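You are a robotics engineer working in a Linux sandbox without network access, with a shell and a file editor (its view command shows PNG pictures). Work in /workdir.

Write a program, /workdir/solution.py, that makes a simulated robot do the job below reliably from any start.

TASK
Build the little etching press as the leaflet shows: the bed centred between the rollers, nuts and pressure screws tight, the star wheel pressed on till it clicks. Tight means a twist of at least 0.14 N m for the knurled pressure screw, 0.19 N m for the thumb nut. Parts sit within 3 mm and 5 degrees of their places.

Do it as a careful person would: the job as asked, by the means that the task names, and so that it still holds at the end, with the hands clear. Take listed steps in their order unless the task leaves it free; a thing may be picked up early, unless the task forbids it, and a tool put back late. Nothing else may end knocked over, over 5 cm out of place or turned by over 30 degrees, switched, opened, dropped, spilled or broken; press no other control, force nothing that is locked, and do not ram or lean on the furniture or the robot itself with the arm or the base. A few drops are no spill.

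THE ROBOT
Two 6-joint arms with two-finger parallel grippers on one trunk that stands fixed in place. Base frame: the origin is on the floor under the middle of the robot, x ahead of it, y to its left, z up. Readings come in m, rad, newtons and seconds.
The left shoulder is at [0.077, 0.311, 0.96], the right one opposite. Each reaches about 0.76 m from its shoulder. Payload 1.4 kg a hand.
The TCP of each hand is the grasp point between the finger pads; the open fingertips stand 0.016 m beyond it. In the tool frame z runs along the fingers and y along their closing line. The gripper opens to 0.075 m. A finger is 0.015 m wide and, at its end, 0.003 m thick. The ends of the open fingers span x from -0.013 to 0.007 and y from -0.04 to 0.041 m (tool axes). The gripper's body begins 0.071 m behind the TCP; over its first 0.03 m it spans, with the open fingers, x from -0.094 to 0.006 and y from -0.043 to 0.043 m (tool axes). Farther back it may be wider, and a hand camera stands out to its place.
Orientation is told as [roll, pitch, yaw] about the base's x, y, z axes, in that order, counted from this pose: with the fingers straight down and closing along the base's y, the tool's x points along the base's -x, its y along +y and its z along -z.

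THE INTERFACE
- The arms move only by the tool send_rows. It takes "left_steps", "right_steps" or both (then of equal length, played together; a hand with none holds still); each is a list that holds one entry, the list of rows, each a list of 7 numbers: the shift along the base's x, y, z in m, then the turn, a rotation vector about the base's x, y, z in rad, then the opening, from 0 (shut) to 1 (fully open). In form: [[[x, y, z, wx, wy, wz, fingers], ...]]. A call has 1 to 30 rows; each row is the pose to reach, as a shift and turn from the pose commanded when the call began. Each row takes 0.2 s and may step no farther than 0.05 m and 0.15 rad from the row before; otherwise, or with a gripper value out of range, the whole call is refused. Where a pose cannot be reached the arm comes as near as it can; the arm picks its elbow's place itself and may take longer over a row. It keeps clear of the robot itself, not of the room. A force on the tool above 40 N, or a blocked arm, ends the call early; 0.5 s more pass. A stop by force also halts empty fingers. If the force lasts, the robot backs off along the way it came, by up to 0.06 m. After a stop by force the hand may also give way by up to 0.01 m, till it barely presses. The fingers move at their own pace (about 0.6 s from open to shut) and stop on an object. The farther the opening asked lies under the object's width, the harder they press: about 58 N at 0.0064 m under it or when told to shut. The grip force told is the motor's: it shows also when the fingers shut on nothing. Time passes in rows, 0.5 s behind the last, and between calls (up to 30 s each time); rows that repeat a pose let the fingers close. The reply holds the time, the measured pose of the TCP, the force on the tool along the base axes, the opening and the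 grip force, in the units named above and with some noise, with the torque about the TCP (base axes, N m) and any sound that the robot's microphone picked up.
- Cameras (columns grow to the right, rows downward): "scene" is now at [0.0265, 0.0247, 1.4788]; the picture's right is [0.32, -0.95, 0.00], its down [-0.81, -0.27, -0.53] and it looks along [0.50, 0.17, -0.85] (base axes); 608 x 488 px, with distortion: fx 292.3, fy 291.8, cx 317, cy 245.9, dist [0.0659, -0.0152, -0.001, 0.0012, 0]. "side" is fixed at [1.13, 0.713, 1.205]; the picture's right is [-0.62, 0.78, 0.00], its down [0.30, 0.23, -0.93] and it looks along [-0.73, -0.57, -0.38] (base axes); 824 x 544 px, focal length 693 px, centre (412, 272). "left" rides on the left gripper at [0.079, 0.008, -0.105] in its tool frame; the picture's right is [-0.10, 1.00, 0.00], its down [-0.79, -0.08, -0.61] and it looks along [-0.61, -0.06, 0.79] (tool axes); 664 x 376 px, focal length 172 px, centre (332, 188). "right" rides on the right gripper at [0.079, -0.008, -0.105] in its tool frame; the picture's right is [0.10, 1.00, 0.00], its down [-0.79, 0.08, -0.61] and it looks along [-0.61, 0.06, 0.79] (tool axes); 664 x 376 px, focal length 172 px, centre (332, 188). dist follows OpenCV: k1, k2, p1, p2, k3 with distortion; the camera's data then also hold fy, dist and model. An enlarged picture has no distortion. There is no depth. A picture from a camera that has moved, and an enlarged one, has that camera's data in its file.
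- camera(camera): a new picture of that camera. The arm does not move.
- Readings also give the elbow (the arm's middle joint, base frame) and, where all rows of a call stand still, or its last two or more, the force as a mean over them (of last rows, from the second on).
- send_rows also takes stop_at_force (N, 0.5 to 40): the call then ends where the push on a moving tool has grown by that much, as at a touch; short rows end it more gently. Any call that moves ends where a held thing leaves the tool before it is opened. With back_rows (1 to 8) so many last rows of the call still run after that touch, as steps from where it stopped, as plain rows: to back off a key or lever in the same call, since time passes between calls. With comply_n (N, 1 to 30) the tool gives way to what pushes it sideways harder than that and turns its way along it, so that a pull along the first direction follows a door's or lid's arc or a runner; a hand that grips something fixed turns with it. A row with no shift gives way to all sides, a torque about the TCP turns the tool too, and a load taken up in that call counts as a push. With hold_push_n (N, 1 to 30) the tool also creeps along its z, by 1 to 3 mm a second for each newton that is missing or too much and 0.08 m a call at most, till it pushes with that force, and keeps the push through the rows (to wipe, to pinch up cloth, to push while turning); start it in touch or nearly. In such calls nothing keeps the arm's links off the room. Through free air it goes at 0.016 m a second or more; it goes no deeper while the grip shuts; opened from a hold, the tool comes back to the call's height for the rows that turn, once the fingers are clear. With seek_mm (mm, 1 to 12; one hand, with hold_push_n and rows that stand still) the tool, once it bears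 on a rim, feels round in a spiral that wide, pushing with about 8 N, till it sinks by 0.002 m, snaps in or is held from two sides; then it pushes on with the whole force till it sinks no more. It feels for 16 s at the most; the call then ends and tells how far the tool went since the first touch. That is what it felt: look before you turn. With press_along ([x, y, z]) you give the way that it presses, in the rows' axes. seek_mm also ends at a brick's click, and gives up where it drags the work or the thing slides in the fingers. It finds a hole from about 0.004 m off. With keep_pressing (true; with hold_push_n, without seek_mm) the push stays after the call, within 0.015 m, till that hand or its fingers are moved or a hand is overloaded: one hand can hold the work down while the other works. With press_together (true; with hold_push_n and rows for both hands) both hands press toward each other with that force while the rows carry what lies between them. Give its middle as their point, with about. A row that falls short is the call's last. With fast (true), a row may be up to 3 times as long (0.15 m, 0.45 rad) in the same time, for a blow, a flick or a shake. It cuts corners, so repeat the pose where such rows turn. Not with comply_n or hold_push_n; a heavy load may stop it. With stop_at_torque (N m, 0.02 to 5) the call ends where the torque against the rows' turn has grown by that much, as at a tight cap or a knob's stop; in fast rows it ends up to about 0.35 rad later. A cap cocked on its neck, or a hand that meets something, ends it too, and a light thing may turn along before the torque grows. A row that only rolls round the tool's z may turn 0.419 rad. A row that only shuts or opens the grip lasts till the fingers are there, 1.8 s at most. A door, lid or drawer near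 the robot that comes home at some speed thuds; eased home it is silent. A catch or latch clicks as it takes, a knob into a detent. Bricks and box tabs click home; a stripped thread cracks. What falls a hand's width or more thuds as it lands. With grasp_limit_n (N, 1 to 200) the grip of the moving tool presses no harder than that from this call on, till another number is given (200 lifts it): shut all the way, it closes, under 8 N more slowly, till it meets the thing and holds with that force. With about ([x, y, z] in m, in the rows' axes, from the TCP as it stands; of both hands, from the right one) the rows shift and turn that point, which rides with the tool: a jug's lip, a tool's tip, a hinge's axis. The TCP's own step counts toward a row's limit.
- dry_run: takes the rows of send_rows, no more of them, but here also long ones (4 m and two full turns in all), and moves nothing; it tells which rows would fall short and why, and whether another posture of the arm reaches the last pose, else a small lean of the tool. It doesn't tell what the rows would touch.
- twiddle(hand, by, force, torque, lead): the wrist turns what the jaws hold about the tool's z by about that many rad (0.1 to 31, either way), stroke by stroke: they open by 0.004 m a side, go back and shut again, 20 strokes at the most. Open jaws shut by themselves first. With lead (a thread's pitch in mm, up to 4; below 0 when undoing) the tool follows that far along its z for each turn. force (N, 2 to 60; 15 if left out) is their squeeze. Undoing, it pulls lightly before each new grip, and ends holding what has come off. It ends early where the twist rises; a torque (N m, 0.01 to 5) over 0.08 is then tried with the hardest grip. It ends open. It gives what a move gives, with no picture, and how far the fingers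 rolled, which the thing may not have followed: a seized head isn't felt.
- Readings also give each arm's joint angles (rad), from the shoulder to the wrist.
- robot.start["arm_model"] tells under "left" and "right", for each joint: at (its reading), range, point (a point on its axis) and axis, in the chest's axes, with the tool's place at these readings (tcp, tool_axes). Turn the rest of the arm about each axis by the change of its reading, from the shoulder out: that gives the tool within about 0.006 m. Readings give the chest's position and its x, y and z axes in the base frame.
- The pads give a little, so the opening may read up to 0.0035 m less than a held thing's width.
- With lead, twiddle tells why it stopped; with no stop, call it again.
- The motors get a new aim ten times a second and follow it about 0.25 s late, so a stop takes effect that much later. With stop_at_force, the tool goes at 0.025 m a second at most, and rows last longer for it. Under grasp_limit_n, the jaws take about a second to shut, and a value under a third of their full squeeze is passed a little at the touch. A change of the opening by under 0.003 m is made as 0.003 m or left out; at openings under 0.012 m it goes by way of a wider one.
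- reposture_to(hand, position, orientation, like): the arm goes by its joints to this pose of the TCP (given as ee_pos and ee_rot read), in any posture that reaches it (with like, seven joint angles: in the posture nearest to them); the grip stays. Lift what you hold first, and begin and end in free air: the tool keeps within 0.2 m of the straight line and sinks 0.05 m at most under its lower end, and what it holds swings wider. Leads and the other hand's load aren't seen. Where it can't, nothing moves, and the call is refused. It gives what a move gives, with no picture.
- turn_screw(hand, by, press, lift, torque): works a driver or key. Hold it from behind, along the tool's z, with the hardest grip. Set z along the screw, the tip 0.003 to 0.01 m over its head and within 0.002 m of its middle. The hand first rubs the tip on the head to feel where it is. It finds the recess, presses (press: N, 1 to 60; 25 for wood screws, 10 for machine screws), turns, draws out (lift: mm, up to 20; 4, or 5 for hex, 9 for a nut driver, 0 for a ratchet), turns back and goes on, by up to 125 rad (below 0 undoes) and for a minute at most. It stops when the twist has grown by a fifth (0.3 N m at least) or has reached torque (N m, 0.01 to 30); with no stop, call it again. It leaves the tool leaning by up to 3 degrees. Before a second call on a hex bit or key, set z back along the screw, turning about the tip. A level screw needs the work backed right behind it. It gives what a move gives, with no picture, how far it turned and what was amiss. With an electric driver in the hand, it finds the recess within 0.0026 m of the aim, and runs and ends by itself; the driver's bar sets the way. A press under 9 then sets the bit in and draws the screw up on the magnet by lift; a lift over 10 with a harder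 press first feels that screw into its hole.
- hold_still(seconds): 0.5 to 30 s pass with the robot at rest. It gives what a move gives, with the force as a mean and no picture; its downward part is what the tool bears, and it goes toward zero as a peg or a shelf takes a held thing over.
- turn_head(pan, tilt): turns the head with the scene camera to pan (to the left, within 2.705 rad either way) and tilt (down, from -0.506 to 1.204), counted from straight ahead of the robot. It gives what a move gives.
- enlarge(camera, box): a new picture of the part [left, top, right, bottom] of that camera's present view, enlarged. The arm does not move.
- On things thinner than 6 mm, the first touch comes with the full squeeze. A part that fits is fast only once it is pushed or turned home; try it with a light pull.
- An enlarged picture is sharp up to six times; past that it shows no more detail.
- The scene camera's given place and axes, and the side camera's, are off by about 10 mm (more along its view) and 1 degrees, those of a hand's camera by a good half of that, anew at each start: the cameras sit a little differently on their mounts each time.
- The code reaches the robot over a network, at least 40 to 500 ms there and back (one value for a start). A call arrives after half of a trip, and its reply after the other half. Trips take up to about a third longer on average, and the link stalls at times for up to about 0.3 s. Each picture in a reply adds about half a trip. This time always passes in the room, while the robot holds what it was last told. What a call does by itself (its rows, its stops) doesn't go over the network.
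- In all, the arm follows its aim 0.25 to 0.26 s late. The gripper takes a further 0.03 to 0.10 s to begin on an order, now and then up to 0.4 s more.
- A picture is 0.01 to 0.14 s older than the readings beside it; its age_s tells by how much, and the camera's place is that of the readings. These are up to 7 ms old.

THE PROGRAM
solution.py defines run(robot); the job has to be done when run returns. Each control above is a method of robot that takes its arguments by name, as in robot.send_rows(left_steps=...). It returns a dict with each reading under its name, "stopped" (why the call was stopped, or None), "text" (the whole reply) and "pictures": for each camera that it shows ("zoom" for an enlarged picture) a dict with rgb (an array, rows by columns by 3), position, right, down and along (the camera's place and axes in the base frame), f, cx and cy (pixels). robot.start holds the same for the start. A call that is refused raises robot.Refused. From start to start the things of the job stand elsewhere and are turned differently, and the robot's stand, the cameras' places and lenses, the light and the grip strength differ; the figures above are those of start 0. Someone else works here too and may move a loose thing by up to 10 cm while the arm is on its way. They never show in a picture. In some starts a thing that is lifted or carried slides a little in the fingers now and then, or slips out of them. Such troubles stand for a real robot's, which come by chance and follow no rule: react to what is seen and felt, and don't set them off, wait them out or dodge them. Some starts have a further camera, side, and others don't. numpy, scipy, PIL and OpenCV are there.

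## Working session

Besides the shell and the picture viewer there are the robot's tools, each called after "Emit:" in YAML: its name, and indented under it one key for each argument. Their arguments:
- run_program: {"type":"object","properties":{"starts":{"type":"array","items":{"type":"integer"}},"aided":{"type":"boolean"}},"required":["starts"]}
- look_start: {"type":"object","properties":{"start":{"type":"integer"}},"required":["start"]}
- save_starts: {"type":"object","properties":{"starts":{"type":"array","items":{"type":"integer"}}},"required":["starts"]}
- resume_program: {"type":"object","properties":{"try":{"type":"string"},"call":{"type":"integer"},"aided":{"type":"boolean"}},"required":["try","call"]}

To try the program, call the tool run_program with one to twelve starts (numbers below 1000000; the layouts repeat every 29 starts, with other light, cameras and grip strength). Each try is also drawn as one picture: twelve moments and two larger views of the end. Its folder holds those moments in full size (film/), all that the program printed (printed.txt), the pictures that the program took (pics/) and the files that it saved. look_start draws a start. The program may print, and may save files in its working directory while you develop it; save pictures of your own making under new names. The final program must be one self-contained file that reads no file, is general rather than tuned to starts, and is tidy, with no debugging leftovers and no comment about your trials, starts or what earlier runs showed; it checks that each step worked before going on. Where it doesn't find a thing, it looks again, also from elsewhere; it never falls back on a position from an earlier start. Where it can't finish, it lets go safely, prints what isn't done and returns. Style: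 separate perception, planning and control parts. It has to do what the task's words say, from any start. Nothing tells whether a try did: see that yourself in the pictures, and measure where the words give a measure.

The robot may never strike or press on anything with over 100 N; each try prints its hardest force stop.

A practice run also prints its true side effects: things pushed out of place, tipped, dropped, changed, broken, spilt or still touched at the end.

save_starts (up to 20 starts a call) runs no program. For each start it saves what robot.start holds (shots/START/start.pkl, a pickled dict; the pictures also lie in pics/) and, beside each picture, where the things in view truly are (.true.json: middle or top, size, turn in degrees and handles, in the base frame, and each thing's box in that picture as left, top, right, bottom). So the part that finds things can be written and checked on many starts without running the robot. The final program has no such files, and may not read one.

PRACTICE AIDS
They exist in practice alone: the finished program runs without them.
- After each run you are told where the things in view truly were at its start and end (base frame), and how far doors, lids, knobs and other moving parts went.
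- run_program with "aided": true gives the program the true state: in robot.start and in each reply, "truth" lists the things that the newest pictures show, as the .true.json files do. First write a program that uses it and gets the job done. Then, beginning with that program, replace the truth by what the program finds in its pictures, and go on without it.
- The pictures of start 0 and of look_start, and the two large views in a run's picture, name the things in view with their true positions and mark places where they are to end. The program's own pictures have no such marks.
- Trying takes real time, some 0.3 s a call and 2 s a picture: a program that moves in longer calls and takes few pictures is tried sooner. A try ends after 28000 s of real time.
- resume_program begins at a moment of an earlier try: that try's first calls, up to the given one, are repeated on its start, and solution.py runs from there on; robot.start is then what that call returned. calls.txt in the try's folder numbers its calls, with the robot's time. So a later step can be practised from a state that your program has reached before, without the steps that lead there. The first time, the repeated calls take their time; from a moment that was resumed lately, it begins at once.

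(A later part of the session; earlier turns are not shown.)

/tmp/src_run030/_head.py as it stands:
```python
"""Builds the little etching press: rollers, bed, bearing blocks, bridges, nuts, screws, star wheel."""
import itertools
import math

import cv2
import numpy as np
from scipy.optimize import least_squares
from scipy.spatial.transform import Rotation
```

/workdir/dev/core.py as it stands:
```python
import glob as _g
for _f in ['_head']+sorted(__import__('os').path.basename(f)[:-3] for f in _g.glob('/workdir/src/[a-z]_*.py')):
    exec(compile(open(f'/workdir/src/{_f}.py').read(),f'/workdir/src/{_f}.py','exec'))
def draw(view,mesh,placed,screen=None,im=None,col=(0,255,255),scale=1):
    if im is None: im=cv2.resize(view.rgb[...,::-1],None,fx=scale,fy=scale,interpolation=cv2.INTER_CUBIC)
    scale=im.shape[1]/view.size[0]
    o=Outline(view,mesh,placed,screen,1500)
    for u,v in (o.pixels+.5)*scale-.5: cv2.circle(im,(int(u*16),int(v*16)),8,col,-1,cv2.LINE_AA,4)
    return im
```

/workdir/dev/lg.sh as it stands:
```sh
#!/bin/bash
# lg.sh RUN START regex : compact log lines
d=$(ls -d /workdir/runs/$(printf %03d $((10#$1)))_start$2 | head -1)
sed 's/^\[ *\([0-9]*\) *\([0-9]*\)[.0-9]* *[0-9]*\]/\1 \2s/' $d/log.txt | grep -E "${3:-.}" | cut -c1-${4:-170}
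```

```bash
cd /workdir/dev; ./lg.sh 34 1 'forth|TRUTH|STOP|MOVED|height|DONE|MISHAP|seen|  ->|stroke|Error' 170 | sed 's/)\] F .*//; s/; the commanded.*//' | paste -sd'~' | sed 's/~[0-9]* [0-9]*s TRUTH [a-z]* \[(/ T/g; s/~/\n/g' | cut -c1-150
```

```text
291 386s MOVED press stand [525.0, 59.0, 825.0, -91.0]
291 386s MOVED press bed [526.0, 61.0, 841.0, -91.0]
312 413s   -> [0.7, -0.3, 1.0, -3.6, -2.2, -30.6]
315 416s   -> [-0.0, -0.0, 0.2, 2.4, -1.5, -32.8]
317 418s seen [0.5, 0.0, 6.0, 5.6, 10.2, -35.5] T[0.569, 0.118, 0.915], -60.0, 0 T[0.569, 0.118, 0.915], -104.0, 0
323 425s stroke left 40.582 -79.418 55.000
328 430s height [0.3, 0.6, 5.9]
332 440s   forth 120.000 [0.7, 2.9, -1.8] F [-4.4, 0.0, 1.7] M -0.010 w 0.0244 33.500 h 5.9
334 447s   forth 120.000 [0.7, 2.8, 0.5] F [-4.6, 1.4, 0.6] M -0.010 w 0.0240 33.100 h 5.6
336 453s   forth 120.000 [0.8, 1.7, -0.9] F [-4.3, 0.4, -0.1] M 0.030 w 0.0241 34.200 h 5.3
338 459s   forth 120.000 [0.5, 2.3, -1.0] F [-4.2, 0.8, 0.1] M 0.070 w 0.0241 33.700 h 4.9
340 465s   forth 120.000 [0.1, 2.2, 1.4] F [-3.5, 0.0, 1.0] M 0.030 w 0.0241 32.000 h 4.6
342 471s   forth 120.000 [0.2, 1.2, -0.1] F [-5.1, 0.1, 0.4] M 0.040 w 0.0241 34.000 h 4.3
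344 477s   forth 120.000 [0.2, 3.1, -0.9] F [-3.2, 0.3, -0.2] M -0.010 w 0.0241 33.600 h 3.9
346 483s MOVED press stand [524.0, 62.0, 825.0, -89.0]
346 483s MOVED press bed [525.0, 63.0, 841.0, -89.0]
346 483s   forth 120.000 [-1.0, 3.4, -3.6] F [-5.8, 2.0, -0.8] M 0.070 w 0.0241 32.200 h 3.6
348 489s   forth 120.000 [-2.5, 4.7, 0.1] F [-5.6, 2.3, 1.4] M 0.050 w 0.0240 33.600 h 3.3
350 495s   forth 120.000 [-1.8, 3.6, -0.8] F [-4.5, 0.7, 0.5] M 0.000 w 0.0244 33.900 h 2.9
352 501s   forth 120.000 [-1.8, 4.2, -1.2] F [-5.6, 0.1, 0.0] M 0.050 w 0.0244 32.400 h 2.6
354 507s   forth 120.000 [-2.5, 5.7, -2.2] F [-5.4, 1.0, 0.4] M 0.050 w 0.0241 32.900 h 2.3
356 514s   forth 120.000 [-1.6, 4.1, 0.3] F [-5.6, 2.5, 0.8] M 0.030 w 0.0241 32.600 h 1.9
358 520s   forth 120.000 [-2.0, 4.7, -0.8] F [-5.6, 0.8, -0.3] M 0.040 w 0.0244 31.600 h 1.6
360 526s   forth 120.000 [-1.9, 4.7, -1.8] F [-4.6, 1.7, 0.5] M 0.000 w 0.0244 32.300 h 1.3
362 532s   forth 120.000 [-1.7, 4.1, -0.4] F [-6.8, 1.2, 0.1] M -0.010 w 0.0241 32.100 h 0.9
364 537s   forth 30.000 [-0.4, 4.5, 1.6] F [2.0, -0.9, 0.1] M 0.000 w 0.0241 33.900 h 0.6
365 538s   forth 30.000 [-0.3, 4.8, 1.9] F [2.5, -1.0, -0.4] M 0.030 w 0.0241 33.800 h 0.5
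366 539s   forth 30.000 [-0.7, 4.7, 0.1] F [-4.8, 2.4, 1.2] M 0.080 w 0.0241 33.500 h 0.4
367 541s   forth 30.000 [-1.6, 3.8, 0.2] F [-4.3, 1.7, -0.4] M 0.030 w 0.0240 33.000 h 0.4
369 546s   forth 30.000 [0.3, 5.3, 1.8] F [1.9, -0.5, 0.5] M 0.020 w 0.0241 32.100 h 0.3 T[0.567, 0.121, 0.91], 60.0, 0
371 547s   forth 30.000 [0.4, 4.9, 1.9] F [2.5, -0.5, 0.1] M 0.030 w 0.0241 31.200 h 0.2 T[0.567, 0.121, 0.91], 29.0, 0
373 549s   forth 30.000 [-0.3, 3.6, 0.2] F [-5.7, 1.4, 1.7] M 0.040 w 0.0241 31.900 h 0.1 T[0.567, 0.121, 0.91], -1.0, 0
375 550s   forth 30.000 [-1.4, 3.9, 0.1] F [-5.9, 2.0, 0.7] M 0.010 w 0.0241 31.600 h 0.0 T[0.567, 0.121, 0.91], -32.0, 0
378 555s   forth 30.000 [-2.5, 5.3, 0.9] F [2.4, -1.1, -0.5] M 0.090 w 0.0243 33.700 h 0.0 T[0.567, 0.121, 0.909], -61.0, 0
380 557s   forth 30.000 [0.2, 4.2, 1.1] F [1.8, -1.1, 0.4] M 0.210 w 0.0244 34.100 h 0.0 T[0.567, 0.121, 0.909], -74.0, 0
385 563s   forth 3.274 [1.1, 4.5, -0.2] F [2.2, -0.5, -1.0] M 0.240 w 0.0244 36.400 h 0.0 T[0.567, 0.121, 0.909], -74.0, 0
387 564s   forth 3.274 [0.8, 4.7, 0.0] F [1.6, -2.1, 0.3] M 0.260 w 0.0244 36.200 h 0.0 T[0.567, 0.121, 0.909], -74.0, 0
389 565s   forth 3.274 [0.9, 4.7, -0.0] F [2.1, -0.1, 0.7] M 0.190 w 0.0244 36.200 h 0.0 T[0.567, 0.121, 0.909], -75.0, 0
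391 567s   forth 3.274 [0.6, 4.2, -0.8] F [0.9, -0.2, 0.3] M 0.210 w 0.0244 36.300 h 0.0 T[0.567, 0.121, 0.909], -78.0, 0
393 568s   forth 3.274 [0.8, 4.6, -1.2] F [-2.7, -0.3, 0.4] M 0.230 w 0.0244 36.400 h 0.0 T[0.567, 0.121, 0.909], -80.0, 0
395 570s   forth 3.274 [0.2, 4.7, -1.4] F [-3.8, 1.1, 1.1] M 0.240 w 0.0244 36.000 h 0.0 T[0.567, 0.121, 0.909], -81.0, 0
397 571s   forth 3.274 [-0.6, 4.6, -1.8] F [-3.6, 1.0, 1.3] M 0.210 w 0.0243 35.200 h 0.0 T[0.567, 0.121, 0.909], -82.0, 0
400 575s   forth 3.274 [2.0, 5.1, 0.7] F [2.6, -1.2, -0.8] M 0.450 w 0.0240 41.000 h 0.0 T[0.567, 0.121, 0.909], -82.0, 0
406 579s height [1.3, -0.5, 0.0]
406 579s DONE thumb nut [44.0, 59.0]
429 615s   -> [-0.1, 0.8, 0.5, 12.4, 2.9, 8.8]
433 619s   -> [0.4, 0.0, 0.3, 3.8, 2.5, 14.6]
435 621s seen [1.3, -0.3, 6.4, -9.7, -72.2, 12.8] T[0.568, 0.003, 0.916], -90.0, 5 T[0.568, 0.003, 0.915], -114.0, 0
441 627s stroke right 81.016 -18.984 60.000
446 633s height [0.5, 0.1, 5.8]
450 642s   forth 100.000 [-1.4, 1.4, 2.0] F [-3.7, -3.4, 0.7] M 0.060 w 0.0238 34.600 h 5.8
452 647s   forth 100.000 [-3.9, 1.9, -1.4] F [-4.1, -3.6, 0.4] M 0.070 w 0.0243 32.600 h 5.5
454 653s   forth 100.000 [-3.1, 1.7, 1.8] F [-5.4, -2.9, 0.5] M 0.050 w 0.0244 33.400 h 5.2
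456 659s   forth 100.000 [-0.9, 1.2, 0.3] F [-4.2, -3.6, -0.2] M 0.030 w 0.0244 34.100 h 4.9
458 664s   forth 100.000 [-1.7, 1.7, 0.2] F [-5.8, -3.8, -0.1] M 0.030 w 0.0241 33.400 h 4.7
460 670s   forth 100.000 [-1.0, 1.3, 1.7] F [-4.2, -4.4, 1.8] M 0.080 w 0.0238 32.500 h 4.4
462 676s   forth 100.000 [-0.9, 1.2, 0.9] F [-4.0, -3.1, 0.2] M 0.050 w 0.0241 32.400 h 4.1
464 681s   forth 100.000 [-3.0, 1.6, -0.6] F [-5.4, -4.0, -0.3] M 0.050 w 0.0244 33.000 h 3.8
466 687s   forth 100.000 [-2.0, 1.4, -0.7] F [-3.4, -3.1, 0.0] M 0.020 w 0.0244 33.500 h 3.6
468 692s   forth 100.000 [-1.9, 1.3, 1.1] F [-4.0, -4.2, 0.5] M 0.050 w 0.0244 33.700 h 3.3
470 698s   forth 100.000 [-1.6, 1.1, 0.5] F [-2.8, -3.2, 0.2] M 0.030 w 0.0243 33.400 h 3.0
472 704s   forth 100.000 [-2.4, 1.5, 0.4] F [-4.6, -4.9, -0.1] M 0.080 w 0.0240 33.900 h 2.7
474 710s   forth 100.000 [-0.8, 1.1, 1.5] F [-2.3, -1.7, 0.0] M 0.040 w 0.0240 31.900 h 2.4
476 715s   forth 100.000 [-1.2, 1.1, 1.6] F [-2.5, -2.7, 0.3] M 0.010 w 0.0243 33.500 h 2.2
478 721s   forth 100.000 [-2.3, 1.5, -0.6] F [-1.8, -3.3, 0.0] M 0.050 w 0.0244 33.400 h 1.9
480 727s   forth 100.000 [-1.3, 0.9, -3.9] F [-2.2, -3.5, -0.1] M 0.050 w 0.0244 33.500 h 1.6
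482 732s   forth 100.000 [-2.4, 1.6, -1.0] F [-2.4, -3.3, 0.7] M 0.030 w 0.0244 33.100 h 1.3
484 738s   forth 100.000 [-0.1, 0.8, 1.2] F [-2.6, -3.5, 0.0] M 0.070 w 0.0241 32.600 h 1.1
486 744s   forth 100.000 [-2.8, 1.2, 1.9] F [-4.0, -3.9, 1.5] M -0.010 w 0.0238 32.800 h 0.8
488 748s   forth 33.333 [-0.3, 3.8, 0.2] F [2.4, 0.9, 1.1] M 0.050 w 0.0241 33.300 h 0.5
489 750s   forth 33.333 [0.1, 2.4, -0.5] F [-1.7, -1.8, 0.0] M 0.010 w 0.0240 33.400 h 0.4
490 752s   forth 33.333 [-0.3, 0.9, -0.2] F [-2.7, -3.2, -0.7] M 0.060 w 0.0240 33.100 h 0.3
492 756s   forth 33.333 [-2.2, 1.7, 1.2] F [0.5, 0.2, 1.6] M 0.030 w 0.0244 33.300 h 0.2 T[0.568, 0.003, 0.91], 114.0, 0
494 758s   forth 33.333 [-2.4, 1.6, 0.1] F [-2.1, -2.7, 1.8] M 0.060 w 0.0244 33.000 h 0.1 T[0.568, 0.003, 0.91], 81.0, 0
496 760s   forth 33.333 [-2.5, 1.6, 1.0] F [-3.5, -4.7, 0.2] M 0.050 w 0.0244 32.900 h 0.0 T[0.568, 0.003, 0.91], 48.0, 0
499 765s   forth 33.333 [-1.4, 2.5, 0.6] F [0.2, 0.6, 1.5] M 0.000 w 0.0246 33.900 h 0.0 T[0.568, 0.003, 0.91], 19.0, 0
501 767s   forth 33.333 [-1.8, 2.0, -0.4] F [-2.7, -1.1, 0.2] M 0.060 w 0.0246 33.800 h 0.0 T[0.568, 0.003, 0.91], -14.0, 0
503 769s   forth 33.333 [-2.1, 1.3, -0.1] F [-3.0, -1.9, -0.4] M 0.050 w 0.0244 33.700 h 0.0 T[0.568, 0.003, 0.91], -48.0, 0
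506 774s   forth 33.333 [-2.8, 1.1, 1.8] F [-1.7, -2.3, 2.3] M 0.100 w 0.0244 35.100 h 0.0 T[0.568, 0.003, 0.91], -78.0, 0
508 775s   forth 33.333 [-2.2, 1.7, 0.9] F [-2.5, -2.1, 0.8] M 0.260 w 0.0244 35.000 h 0.0 T[0.568, 0.003, 0.909], -105.0, 0
511 779s   forth 3.274 [-0.7, 2.9, -0.4] F [1.3, 0.3, 1.1] M 0.190 w 0.0244 35.500 h 0.0 T[0.568, 0.003, 0.909], -105.0, 0
513 780s   forth 3.274 [-0.2, 3.2, -0.4] F [2.3, 1.1, 0.9] M 0.210 w 0.0241 34.600 h 0.0 T[0.568, 0.003, 0.909], -105.0, 0
515 782s   forth 3.274 [-0.5, 2.9, -0.3] F [1.3, -0.7, 0.4] M 0.320 w 0.0241 33.100 h 0.0 T[0.568, 0.003, 0.909], -105.0, 0
521 786s height [0.9, 0.3, -0.1]
521 786s DONE thumb nut [44.0, -59.0]
```

```bash
cd /workdir; ls; wc -l src/*.py; cat dev/flags.txt; cat dev/resume.txt; cat solution.py; cat dev/harness.py; nproc; free -m
```

```text
dev
pics
runs
shots
solution.py
src
start0
     9 src/_head.py
   212 src/a_geometry.py
   101 src/b_mesh.py
   177 src/c_parts.py
   176 src/d_edges.py
    75 src/e_calibration.py
   126 src/f_bench.py
   277 src/g_eyes.py
   138 src/h_room.py
   247 src/i_plans.py
   151 src/k_arm.py
   255 src/l_worker.py
   167 src/m_threads.py
    72 src/n_wheel.py
   109 src/o_job.py
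  2292 total
stop pressed released stop9
/workdir/runs/030_start1/state_7.pkl
import sys; sys.path.insert(0,'/workdir/dev')
import harness
def run(robot): harness.main(robot)
"""dev only: logging of fits, state snapshots for resume_program"""
import core,os,pickle,io,time,json,sys
from core import *
LOG=[None];N=[0];T0=time.time();ROBOT=[None]
def log(*a):
    if a==(None,): return
    if LOG[0] is None: LOG[0]=open('log.txt','a')
    r=ROBOT[0]
    print(f'[{r.calls if r else 0:4d} {r.t if r else 0:6.1f} {time.time()-T0:4.0f}]',*[np.round(x,2).tolist() if isinstance(x,np.ndarray) else f'{x:.3f}' if isinstance(x,float) else x for x in a],file=LOG[0],flush=True)
core.log=log
SEEN={}
def watch(T):
    for t in T:
        if t['name'] in ('press stand','press bed'):
            v=np.r_[np.array(t['centre'])*1000,t['yaw']];o=SEEN.get(t['name'])
            if (o is None or np.abs(v-o).max()>1.5) and (t['name']=='press stand' or abs(v[2]-841)<2): log('MOVED',t['name'],v);SEEN[t['name']]=v
class Abort(BaseException): pass
class Counted:
    def __init__(s,r,calls=0): s._r=r;s.calls=calls;s.t=r.start.get('time_s',0);s.start=r.start;s.Refused=r.Refused;s.truth=r.start.get('truth')
    def __getattr__(s,n):
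        f=getattr(s._r,n)
        def g(**k):
            out=f(**k);s.calls+=1;s.t=out.get('time_s',s.t)
            if out.get('truth') is not None: s.truth=out['truth'];watch(s.truth)
            if out.get('stopped'): log('STOP',out['stopped'])
            for l in out.get('text','').split('\n') if n!='enlarge' else ():
                if l and not l.startswith(('left','right','time_s','chest','head pan')) and not out.get('stopped'): log('TEXT',l[:200])
            odd=[k for k in out if not k.startswith(('left','right','time_s','chest','head pan','text','pictures','stopped','truth'))]
            return out
        return g
def save(shot,mesh,placed,screen,tag,fit=None):
    os.makedirs('ov',exist_ok=True);N[0]+=1
    im=draw(shot,mesh,placed,screen);cv2.putText(im,tag,(4,im.shape[0]-8),0,.6,(255,255,255),2)
    cv2.imwrite(f'ov/{N[0]:04d}.jpg',im,[1,88]);return N[0]
_track=Eyes.track
def track(s,shot,mesh,predict,play,screen,sure=SURE):
    before=predict(s.calibration.state);f=_track(s,shot,mesh,predict,play,screen,sure)
    tag=f'{shot.name} {f.score:.2f} n{f.count} f{shot.f:.0f}'
    log('track',save(shot,mesh,f.placed,screen,tag),tag,'innov',(pose_twist(inverse(before)@f.placed)*1000).round(1),'resid',(pose_twist(inverse(predict(s.calibration.state))@f.placed)*1000).round(1));return f
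Eyes.track=track
_lying=Eyes.lying
def lying(s,shot,kind,guesses,radius,without=(),*a,**k):
    r=_lying(s,shot,kind,guesses,radius,without,*a,**k)
    if shot.f>1000 or shot.name!='scene':
        tag=f'{shot.name} {kind.name} {r.score:.2f} e{r.evidence:.0f} f{shot.f:.0f}'
        log('lying',save(shot,kind.mesh,inverse(shot.camera)@r.at,shot.screen(s.bench,kind,r.at,without),tag),tag,(r.at[:3,3]*1000).round(1),'%.1f'%(yaw_of(r.at)/DEG))
    return r
Eyes.lying=lying
KINDS={k.name:k for k in PARTS+(STAND,HOLDER,CRADLE)}
SEATS=[s for g in LEAFLET for s in g]
def snapshot(obj,name):
    if name=='mishap': name+=str(ROBOT[0].calls);MISHAPS.append(len(obj.done))
    class P(pickle.Pickler):
        def persistent_id(s,o): return 'robot' if isinstance(o,Counted) else o.name if isinstance(o,Kind) else 'seat%d'%SEATS.index(o) if isinstance(o,Seat) else None
    with open(f'state_{name}.pkl','wb') as f: P(f).dump((ROBOT[0].calls,obj))
    log('SNAPSHOT',name,'call',ROBOT[0].calls)
    if MISHAPS.count(len(obj.done))>=3 or 'stop%s'%name in open('/workdir/dev/flags.txt').read().split(): raise Abort
MISHAPS=[]
def restore(path):
    class U(pickle.Unpickler):
        def persistent_load(s,i): return ROBOT[0] if i=='robot' else SEATS[int(i[4:])] if i.startswith('seat') else KINDS[i]
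    calls,obj=U(open(path,'rb')).load()
    if ROBOT[0]: ROBOT[0].calls=calls
    return obj
def wrap_robot(r): ROBOT[0]=Counted(r);return ROBOT[0]
def start_number(): return int(os.getcwd().split('start')[-1].split('_')[0])
def compare(bench):
    from layouts import layout
    L=layout(start_number());S=[m for k,m in L if k is STAND][0];W=S@inverse(bench.stand)
    log('stand err',(pose_twist(inverse(S)@bench.stand)*1000).round(1))
    for k,m in L:
        c=[W@t.at for t in bench.things if t.kind is k]
        if k is STAND: continue
        if not c: log('MISSING',k.name,m[:3,3]);continue
        a=min(c,key=lambda a:norm(apply(a,k.middle)-apply(m,k.middle)));log(' ',k.name,((apply(a,k.middle)-apply(m,k.middle))*1000).round(1),'%.1f'%(wrap(yaw_of(a)-yaw_of(m),math.pi)/DEG))
_closely=Eyes.closely
def closely(s,shot,mesh,at,spread,screen,radius):
    fits=[];_r=core.refine
    def refine(*a,**k): fits.append(_r(*a,**k));return fits[-1]
    core.refine=refine
    try: r=_closely(s,shot,mesh,at,spread,screen,radius)
    finally: core.refine=_r
    f=max(fits,key=lambda f:f.score);name=[k.name for k in KINDS.values() if k.mesh is mesh]
    tag=f'{shot.name} {name[0] if name else ""} {f.score:.2f} n{f.count} f{shot.f:.0f}'
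    log('close',save(shot,mesh,f.placed if r is None else inverse(shot.camera)@r,screen,tag),tag,None if r is None else (pose_twist(inverse(at)@r)*1000).round(1));return r
Eyes.closely=closely
def resumed():
    """the snapshot named in /workdir/dev/resume.txt, if this run begins later than time 0"""
    if ROBOT[0].start.get('time_s',0)<1: return None
    path=open('/workdir/dev/resume.txt').read().strip();log('RESUME',path);return restore(path)
_follow=Arm.follow
def follow(s,postures,opening=None,lead=0.0,free=True,hold=1,**o):
    q0=s.q;r=_follow(s,postures,opening,lead,free,hold,**o);f=lambda v:' '.join('%5.0f'%x for x in v*1000)
    with open('moves.txt','a') as F: print(ROBOT[0].calls,s.hand[0],len(postures),int(free),'q',f(s.q),'| step',f(postures[-1]-q0),'| err',f(s.q-postures[-1]),'| bias',f(s.bias),'| band',f(s.band),file=F)
    return r
Arm.follow=follow

def truth(w,arm,seat,tag):
    r=ROBOT[0]
    if r.start.get('truth') is None and r.truth is None or tag not in open('/workdir/dev/flags.txt').read().split(): return
    at=w.bench.stand@seat.at;w.eyes.shot_of(arm,seat.kind,at,.012)
    T=[t for t in (r.truth or []) if seat.kind.name.split()[-1] in t['name'] and norm(np.array(t['centre'])-apply(at,seat.kind.middle))<.04 and 'holder' not in t['name']]
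    log('TRUTH',tag,[(t['centre'],t['yaw'],t['tilt']) for t in T],'F',arm.force,'M',arm.moment,'w %.4f'%arm.width,arm.reply[arm.hand+'_grasp_force'])
core.truth=truth

def rel(arm,seat,turn,stand,h=0): return (pose_twist(inverse(stand@seat.at@shift(z=h))@arm.tool@arm.grip@inverse(turn))*1000).round(1)
core.rel=rel

core.snapshot=snapshot;core.compare=compare
def main(robot):
    robot=wrap_robot(robot);old=resumed()
    if old is not None:
        def init(s,r): s.__dict__.update(old.__dict__)
        core.Builder.__init__=init
    try: core.run(robot)
    except Abort: log('ABORT')
    except Exception:
        import traceback;log(traceback.format_exc());raise
2
               total        used        free      shared  buff/cache   available
Mem:            3984         340        3622          13         244        3643
Swap:              0           0           0
```

```bash
cd /workdir; ls runs | tail -20; df -h . | tail -1
```

```text
021_start17
022_start17
023_start17
024_start17
025_start17
026_start17
027_start0
027_start17
028_start17
029_start17
030_start0
030_start1
030_start13
030_start17
030_start3
030_start8
031_start1
032_start1
033_start1
034_start1
/dev/vda        252G  2.3G   79G   3% /
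```

```bash
cd /workdir; cat src/_head.py src/k_arm.py src/l_worker.py
```

```text
"""Builds the little etching press: rollers, bed, bearing blocks, bridges, nuts, screws, star wheel."""
import contextlib
import itertools
import math

import cv2
import numpy as np
from scipy.optimize import least_squares
from scipy.spatial.transform import Rotation
# ======================================================================================
# Control: one soft arm with friction in its joints
# ======================================================================================
FULL_OPENING = 0.075
STIFFNESS = np.array([80.0, 80.0, 80.0, 10.0, 10.0, 10.0])
FRICTION_LAG = np.array([0.007, 0.021, 0.017, 0.016, 0.012, 0.011])
DRAG = np.array([0, 0, 0, 0.13, 0.13, 0.13])
ROW_TIME = 0.2
SHOULDER_JOINT = np.eye(6)[1]
SCATTER = np.array([0.0025, 0.004, 0.0045, 0.0035, 0.0025, 0.002])
JOINT_SETS = [np.array(chosen) for chosen in itertools.product((False, True), repeat=6)][1:]


class Arm:
    """Follows postures. Each aim leads its posture by the joint's friction, by what the load bends it, and
    by the time (DRAG) that the wrist's joints trail the others."""

    def __init__(self, robot, hand, calibration):
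        self.robot, self.hand, self.calibration = robot, hand, calibration
        self.band, self.bias, self.lead = FRICTION_LAG.copy(), np.zeros(6), np.zeros(6)
        self.load, self.held, self.grip = (np.zeros(3), 0.0), None, None
        self._read(robot.start)
        self.command, self.opening = read_pose(robot.start, hand), self.width

    def _read(self, reply):
        self.reply, self.q = reply, joint_angles(self.hand, read_pose(reply, self.hand))
        self.width, self.heard = reply[self.hand + "_gripper_width"], str(reply.get("heard", ""))
        self.force, self.moment = (np.array(reply[self.hand + key]) for key in ("_contact_force", "_moment"))

    @property
    def chain(self):
        return self.calibration.chain(self.hand)

    @property
    def tool(self):
        return self.chain.tool(self.q)

    def _play(self, poses, openings, **options):
        """Sends commanded poses as rows; tells whether all of them ran."""
        rows, last = [], self.command
        for m, opening in zip(poses, openings):
            distance, angle = apart(last, m)
            count = int(max(distance / 0.049, angle / 0.147) / (3 if options.get("fast") else 1)) + 1
            rows += [(step, opening) for step in between(last, m, np.arange(1, count + 1) / count)]
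            last = m
        for first in range(0, len(rows), 30):
            batch, origin = rows[first:first + 30], self.command
            steps = [np.r_[m[:3, 3] - origin[:3, 3], rotvec(m[:3, :3] @ origin[:3, :3].T),
                           np.clip(opening / FULL_OPENING, 0, 1)].tolist() for m, opening in batch]
            self._read(self.robot.send_rows(**{self.hand + "_steps": [steps]}, **options))
            self.command, self.opening = batch[-1]
            if self.reply["stopped"]:
                self._anchor()
                return False
        return True

    def _anchor(self):
        """A stop leaves the commanded pose unknown, so the pose that the arm is in is commanded anew."""
        self.command, heard = read_pose(self.reply, self.hand), self.heard
        place, turn, joints = (self.reply[self.hand + key] for key in ("_ee_pos", "_ee_rot", "_joint angles"))
        with contextlib.suppress(self.robot.Refused):
            self._read(self.robot.reposture_to(hand=self.hand, position=place, orientation=turn, like=joints))
        self.heard += heard

    def bend(self, q, point, force, moment=(0, 0, 0)):
        """How far the aims must lead for the tool to exert this force at a point of its own, and this moment."""
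        return self.chain.jacobian(q, point).T @ np.r_[force, moment] / STIFFNESS

    def follow(self, postures, opening=None, lead=0.0, free=True, hold=1, **options):
        """Goes through the postures, one a row. lead is added to the aims; free means that nothing is touched."""
        postures = np.array(list(postures) + [postures[-1]] * hold)
        ways, way, anchor = [], np.zeros(6), self.q
        for q in postures:
            going = np.abs(q - anchor) > 0.0012
            way, anchor = np.where(going, np.sign(q - anchor), way), np.where(going, q, anchor)
            ways.append(way)
        point, weight = self.load
        sag = np.array([self.bend(q, point, weight * EZ) for q in postures]) if weight else 0.0
        lead = np.concatenate([lead, np.repeat(lead[-1:], hold, 0)]) if np.ndim(lead) == 2 else lead
        speeds = np.zeros_like(postures)
        speeds[:-1] = (postures[1:] - np.r_[[self.q], postures[:-2]][:len(postures) - 1]) / (2 * ROW_TIME)
        aims = np.clip(postures + self.bias + self.band * np.array(ways) + DRAG * speeds + sag + lead,
                       JOINT_LOW - [0, 0, 0.06, 0, 0, 0], JOINT_HIGH)
        opening, self.lead = self.opening if opening is None else opening, np.broadcast_to(lead, aims.shape)[-1]
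        ran = self._play(tool_pose(self.hand, aims), np.broadcast_to(opening, len(aims)), **options)
        if ran and free:
            short = np.clip(postures[-1] - self.q, -0.012, 0.012)
            self.bias += 0.3 * short * np.abs(way)
            self.band = np.clip(self.band + 0.08 * short * way, 0.5 * FRICTION_LAG, 2 * FRICTION_LAG)
        return ran

    def glide(self, path, pace=0.04, **options):
        """Goes along a path at up to pace metres a row, easing in and out."""
        path = np.array(path)
        run = path_lengths(self.chain, path)
        count = int(run[-1] / pace) + 3
        speeds = np.minimum(np.minimum(np.arange(1, count + 1) / 2, np.arange(count, 0, -1) / 4), 1)
        while speeds.sum() * pace < run[-1]:
            speeds = np.insert(speeds, np.argmax(speeds), 1)
        return self.follow(resampled(path, run, run[-1] * np.cumsum(speeds) / speeds.sum()), **options)

    def straight(self, goal, pace=0.015, **options):
        path = self.chain.joints(between(self.tool, goal, np.linspace(0, 1, 9)))
        return self.glide(np.clip(path, JOINT_LOW, JOINT_HIGH), pace, **options)

    def press(self, goal, point, force, rows=3, **options):
        """Goes the short way to a tool pose and bears on what is there with a force at a point of the tool."""
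        shares = np.arange(1, rows + 1)[:, None] / rows
        q = self.chain.joints(goal)
        lead = self.lead + shares * (self.bend(q, point, force) - self.lead)
        return self.follow(self.q + shares * (q - self.q), lead=lead, free=False, **options)

    def dipped(self, tool, point, drop):
        """The tool pose after the shoulder alone has let a point of the tool sink: the steadiest way down."""
        q = self.chain.joints(tool)
        return self.chain.tool(q - SHOULDER_JOINT * drop / self.chain.jacobian(q, point)[2, 1])

    def nudge(self, goal, point, slack):
        """One correction toward a tool pose by those joints that help more than their scatter harms.

        slack tells how much each of the point's shifts and the tool's turns matters; false if none helps."""
        now = self.tool
        error = slack @ np.r_[apply(goal, point) - apply(now, point), rotvec(goal[:3, :3] @ now[:3, :3].T)]
        slopes = slack @ self.chain.jacobian(self.q, point)
        best = max(error @ error, 1.0) * 0.9, None
        for chosen in JOINT_SETS:
            some, step = slopes[:, chosen], np.zeros(6)
            step[chosen] = np.linalg.solve(some.T @ some + np.eye(chosen.sum()) / 0.05 ** 2, some.T @ error)
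            cost = ((error - slopes @ step) ** 2).sum() + 0.5 * ((some * SCATTER[chosen]) ** 2).sum()
            if cost < best[0] and np.abs(step[chosen]).min() > 0.0013:
                best = cost, step
        if error @ error < 1 or best[1] is None:
            return False
        self.follow([self.q + 0.6 * best[1], self.q + best[1]])
        return True

    def settle(self, goal, point, slack, tries=5):
        for _ in range(tries):
            if not self.nudge(goal, point, slack):
                break

    def set_fingers(self, opening, **options):
        """Moves the fingers while the joints rest."""
        rows = int(abs(opening - self.width) / 0.02) + 2
        return self.follow([self.q] * rows, opening, free=False, hold=0, **options)


def slackness(shifts, turns_, axes=np.eye(3)):
    """Weights for nudge from the errors (mm, degrees) that may stay along and about the axes."""
    sizes = np.r_[np.array(shifts) / 1000, np.array(turns_) * DEG]
    return np.kron(np.eye(2), axes[:3, :3].T) / sizes[:, None]
# ======================================================================================
# Control: taking parts and seating them
# ======================================================================================
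class Mishap(Exception):
    """A move that did not work out."""


ENTRY_GAP, HARDEST_GRIP = 0.0035, 200
WEIGHTS = {DRIVE_ROLLER: 2.6, PRESSURE_ROLLER: 2.6, BED: 1.5}


class Worker:
    """The robot's two arms and its eyes at the bench."""

    def __init__(self, robot):
        self.calibration = Calibration(robot.start)
        self.bench = Bench(self.calibration)
        self.eyes = Eyes(robot, self.calibration, self.bench)
        self.arms = {hand: Arm(robot, hand, self.calibration) for hand in HANDS}

    @property
    def chains(self):
        return {hand: arm.chain for hand, arm in self.arms.items()}

    def move(self, arm, goal, opening=None, spare=0.0):
        """Goes to a posture, over the things on the table."""
        balls = hand_balls(arm.hand, max(arm.width, opening or 0))
        if arm.held:
            balls = np.concatenate([balls, solid_balls(placed_solids(arm.held.kind, arm.grip))])
        path = self.bench.room().route(arm.chain, arm.q, goal, balls + [0, 0, 0, spare])
        if not arm.glide(path, opening=opening):
            raise Mishap(f"the {arm.hand} arm was stopped on its way")

    def park(self, arm):
        if np.abs(arm.q - parked(arm.chain)).max() > 0.15:
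            self.move(arm, parked(arm.chain))

    def travel(self, arm, goal, opening=None, spare=0.0):
        """Moves one arm to the work once the other is out of the way."""
        for other in self.arms.values():
            if other is not arm:
                self.park(other)
        self.move(arm, goal, opening, spare)

    def prepare(self):
        """Finds the stand, learns the errors of arms and cameras from views of it, and finds the parts."""
        bench, eyes = self.bench, self.eyes
        for arm in self.arms.values():
            arm.glide(densified(arm.chain, [arm.q, parked(arm.chain)], 0.01))
        eyes.turn_head(0.1, 1.0)
        if not eyes.find_stand():
            raise Mishap("the stand is not in sight")
        for arm in self.arms.values():
            views = viewpoints(arm.chain, self.calibration.mount(arm.hand), bench.room(),
                               apply(bench.stand, STAND.middle), (0.27, 0.33), bench.table + 0.21)
            for q, opening in zip(varied(views, arm.q, 6), (0.075, 0.055, 0.035, 0.02, 0.045, 0.075)):
                self.travel(arm, q, opening, 0.015)
                eyes.track_fingers(arm)
                eyes.track_stand(eyes.shot_of(arm, STAND, bench.stand, 0.02))
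            self.park(arm)
        self.calibration.pin_stand()
        self.look_round()

    def look_round(self):
        """With the arms out of sight, brings the bench up to date from the head."""
        eyes = self.eyes
        for arm in self.arms.values():
            self.park(arm)
        if eyes.follow_stand(None) is None and not eyes.find_stand_again():
            raise Mishap("the stand is not in sight")
        shots = eyes.overview()
        eyes.drop_moved(shots)
        eyes.add_missing(None, shots)
        eyes.add_carriers()
        self.bench.note_ground()

    def search(self):
        """Looks with the hands' cameras for the parts that are lacking, first behind the stand."""
        bench = self.bench
        targets = [apply(bench.stand, point) for point in ((0.17, 0, 0), (0.1, 0.14, 0), (0.1, -0.14, 0))]
        targets += [(x, y, bench.table) for x, y in ((0.55, -0.3), (0.55, 0.35), (0.33, -0.1), (0.33, 0.2))]
        for target, arm in itertools.product(np.array(targets), self.arms.values()):
            if not bench.lacking():
                break
            q = lookout(bench, arm.chain, self.calibration.mount(arm.hand), target)
            if q is not None and not arm.held:
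                self.travel(arm, q, FULL_OPENING, 0.01)
                shot = self.eyes.shot(arm, target + np.array(list(itertools.product((-0.12, 0.12), (-0.12, 0.12), [0]))))
                self.eyes.add_missing(arm, [shot])

    def recover(self):
        """After a mishap: lets go of what is not truly held, draws the hands away and looks again."""
        for arm in self.arms.values():
            if arm.held and not self.eyes.in_hand(arm, self.eyes.shot_of(arm, arm.held.kind, arm.tool @ arm.grip)):
                self.bench.things.remove(arm.held)
                arm.held, arm.load = None, (np.zeros(3), 0.0)
            if arm.tool[2, 3] < self.bench.table + 0.25:
                arm.set_fingers(0.0 if arm.held else max(arm.width + RELEASE_SPARE, 0.03))
                arm.straight(arm.chain.tool(raised(arm.chain, arm.q, arm.tool[2, 3] + 0.03)), 0.01, free=False)
        self.look_round()

    def take(self, transfer):
        """Picks up a loose part; returns the arm that holds it."""
        arm, thing, grasp, kind = self.arms[transfer.hand], transfer.thing, transfer.grasp, transfer.thing.kind
        self.travel(arm, arm.chain.joints(moved(thing.at @ grasp, PICK_HOVER * EZ)), transfer.opening)
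        slack = slackness((1, 1, 1), (2, 2, 2))
        for height, look in ((0.022, self.eyes.relocate), (0.0, self.eyes.confirm), (0.0, self.eyes.confirm)):
            if not look(arm, thing):
                self.bench.things.remove(thing)
                raise Mishap(f"the {kind.name} is not where it was")
            goal = moved(thing.at @ grasp, height * EZ)
            if apart(goal, arm.tool)[0] > 0.004:
                arm.straight(goal, 0.01)
            arm.settle(goal, PINCH, slack, 3 if height == 0 else 0)
            log('take',height,(pose_twist(inverse(goal)@arm.tool)*1000).round(1),arm.force)
        arm.set_fingers(0.0, grasp_limit_n=HARDEST_GRIP)
        log('width',arm.width,arm.force)
        least, most = (0.008, 0.04) if transfer.makeshift else (kind.width - 0.005, kind.width + 0.003)
        if not least < arm.width < most:
            raise Mishap(f"the fingers missed the {kind.name}")
        arm.held, arm.grip, thing.carried = thing, inverse(arm.tool) @ thing.at, True
        arm.load = apply(arm.grip, kind.middle), WEIGHTS.get(kind, 0.0)
        goal = moved(arm.tool, PICK_HOVER * EZ)
        arm.straight(goal, 0.01)
        log('lifted',(pose_twist(inverse(goal)@arm.tool)*1000).round(1),arm.force,arm.moment,(arm.q-arm.chain.joints(goal))*1000)
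        if not self.eyes.in_hand(arm, self.eyes.shot_of(arm, kind, arm.tool @ arm.grip)) and not transfer.makeshift:
            raise Mishap(f"the {kind.name} is not in the hand")
        return arm

    def set_down(self, arm, spot):
        """Leaves the held part at a spot on the table."""
        kind = arm.held.kind
        grasps = kind.alike @ inverse(arm.grip)
        goal = spot @ grasps[middling(resting_ease(self.bench.room(), arm.chain, spot, grasps, arm.width + RELEASE_SPARE))]
        self.travel(arm, arm.chain.joints(moved(goal, PICK_HOVER * EZ)))
        arm.straight(moved(goal, 0.006 * EZ), 0.01)
        arm.straight(moved(goal, -0.004 * EZ), 0.004, free=False)
        log('down',(pose_twist(inverse(goal)@arm.tool)*1000).round(1),arm.force)
        thing = self.release(arm, PICK_HOVER * EZ)
        thing.at = spot
        if not self.eyes.relocate(arm, thing):
            self.bench.things.remove(thing)
            raise Mishap(f"the {kind.name} did not stay where it was put")

    def seen_stand(self, arm):
        stand = self.eyes.follow_stand(arm)
        if stand is None:
            raise Mishap("the stand is not where it was")
        return stand

    def sight(self, arm, seat, stand):
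        """From one close picture the grip anew, and the stand's pose as it bears on the seat."""
        kind = seat.kind
        reach = np.maximum(np.abs(kind.bounds) * 1.3, 0.026) * np.sign(kind.bounds - kind.middle) * [1, 1, 0]
        around = apply(moved(stand @ seat.at, stand[:3, :3] @ seat.out * (seat.entry - 0.026)), reach)
        shot = self.eyes.shot(arm, np.concatenate([around, apply(arm.tool @ arm.grip, kind.bounds)]))
        if not self.eyes.in_hand(arm, shot):
            raise Mishap(f"the {kind.name} is not in the hand")
        shot.near[1] = kind.mesh.without_edges().at(inverse(self.calibration.mount(arm.hand)) @ arm.grip)
        seen = self.eyes.stand_nearby(shot, stand)
        if seen is None:
            return self.seen_stand(arm)
        return self.eyes.studs(shot, seen) if kind is NUT else seen

    def line_up(self, arm, seat, turn, stand, aside=np.zeros(3)):
        """Brings the held part to just before the seat's entry; returns the stand's pose as seen from there."""
        for _ in range(5):
            stand = self.sight(arm, seat, stand)
            out, point = stand[:3, :3] @ seat.out, arm.grip[:3, 3]
            entry = moved(stand @ seat.at @ turn @ inverse(arm.grip), seat.entry * out + aside)
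            goal = arm.dipped(entry, point, -ENTRY_GAP) if seat.upright else moved(entry, ENTRY_GAP * out)
            log('line',rel(arm,seat,turn,stand,seat.entry+ENTRY_GAP))
            before = arm.tool
            if apart(goal, arm.tool)[0] > 0.004:
                arm.straight(goal, 0.006)
            arm.settle(goal, point, slackness(*seat.slack, stand))
            log('  ->',rel(arm,seat,turn,stand,seat.entry+ENTRY_GAP))
            if norm(apply(before, point) - apply(arm.tool, point)) < 0.0025:
                break
        return stand

    def height(self, arm, seat, stand):
        """How far the held part is from its seat, along the way there."""
        return apply(inverse(stand @ seat.at), (arm.tool @ arm.grip)[:3, 3])[2]

    def asides(self, arm):
        """Shifts of the aim for one try after another: mostly along the camera's view, where it sees worst."""
        view = (arm.tool @ self.calibration.mount(arm.hand))[:3, 2]
        deep = unit(view * [1, 1, 0])
        return [(deep * far + np.cross(EZ, deep) * wide) / 1000 for far, wide in
                ((0, 0), (0, 0), (-1.2, 0), (1.2, 0), (0, 0.8), (0, -0.8), (-2.4, 0), (2.4, 0))]

    def bring(self, arm, seat):
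        """Carries the held part to the seat's hover; returns the turn that it will sit in."""
        grasps = seat.kind.alike @ inverse(arm.grip)
        eases = seating_ease(self.bench, arm.chain, seat, grasps)
        k = middling(eases)
        log('bring ease',float(eases[k]))
        stand = self.bench.stand
        goal = moved(stand @ seat.at @ grasps[k], stand[:3, :3] @ seat.out * seat.hover)
        self.travel(arm, arm.chain.joints(goal))
        return seat.kind.alike[k]

    def lower(self, arm, seat, turn, stand):
        """Lowers the held part in stages; tells whether it got as far as the hand can take it."""
        home, point = stand @ seat.at @ turn @ inverse(arm.grip), arm.grip[:3, 3]
        heights = np.arange(0, seat.fall + 0.004, 0.002)
        gap, _ = self.bench.room().clearance(arm.chain, arm.chain.joints(moved(home, heights[:, None] * EZ)),
                                             hand_balls(arm.hand, arm.width + RELEASE_SPARE))
        last = heights[np.argmax(gap > 0.001)] if seat.fall else 0
        arm.press(arm.dipped(arm.tool, point, self.height(arm, seat, stand) - seat.entry + 0.007), point, np.zeros(3), 4)
        log('dip',rel(arm,seat,turn,stand),arm.force)
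        for height in list(np.arange(seat.entry - 0.014, last + 0.008, -0.03)) + [last + 0.003]:
            arm.straight(moved(home, height * EZ), 0.005, free=False, stop_at_force=10)
            log('lower',height,rel(arm,seat,turn,stand),arm.force)
            if self.height(arm, seat, stand) > min(height + 0.009, seat.entry - 0.004):
                return False
        for force in (0, 2, 4):
            if self.height(arm, seat, stand) > last + 0.001:
                arm.press(moved(home, last * EZ), point, -force * EZ)
                log('press',force,rel(arm,seat,turn,stand),arm.force)
        return self.height(arm, seat, stand) < max(last, seat.fall) + 0.006

    def draw_back(self, arm, seat, stand):
        """Takes the held part out of the seat again, to a little before its entry."""
        out = stand[:3, :3] @ seat.out
        arm.straight(moved(arm.tool, (seat.entry + 0.007 - self.height(arm, seat, stand)) * out), 0.008, free=False)

    def release(self, arm, way):
        """Opens the fingers a little and draws the hand back by a shift."""
        thing, arm.held, arm.load = arm.held, None, (np.zeros(3), 0.0)
        thing.at, thing.carried = arm.tool @ arm.grip, False
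        arm.follow([arm.q], free=False, hold=0)
        arm.set_fingers(arm.width + RELEASE_SPARE + 0.001)
        arm.straight(moved(arm.tool, way), 0.012)
        return thing

    def set_in(self, arm, seat):
        """Lowers the held part into a seat where it rests by its weight."""
        turn = self.bring(arm, seat)
        stand = self.seen_stand(arm)
        for aside in self.asides(arm)[1:6]:
            stand = self.line_up(arm, seat, turn, stand, aside)
            if self.lower(arm, seat, turn, stand):
                break
            self.draw_back(arm, seat, stand)
        else:
            raise Mishap(f"the {seat.kind.name} does not go in")
        thing = self.release(arm, seat.hover * EZ)
        thing.at, thing.fitted = seat.at, True
        stand = self.seen_stand(arm)
        shot = self.eyes.shot_of(arm, seat.kind, stand @ seat.at)
        at = self.eyes.closely(shot, seat.kind.mesh, stand @ seat.at, variances([0.002] * 3, [0.02] * 3),
                               shot.screen(self.bench, seat.kind, stand @ seat.at, [thing]), 0.01)
        log('seated', None if at is None else (pose_twist(inverse(stand @ seat.at) @ at) * 1000).round(1))
```

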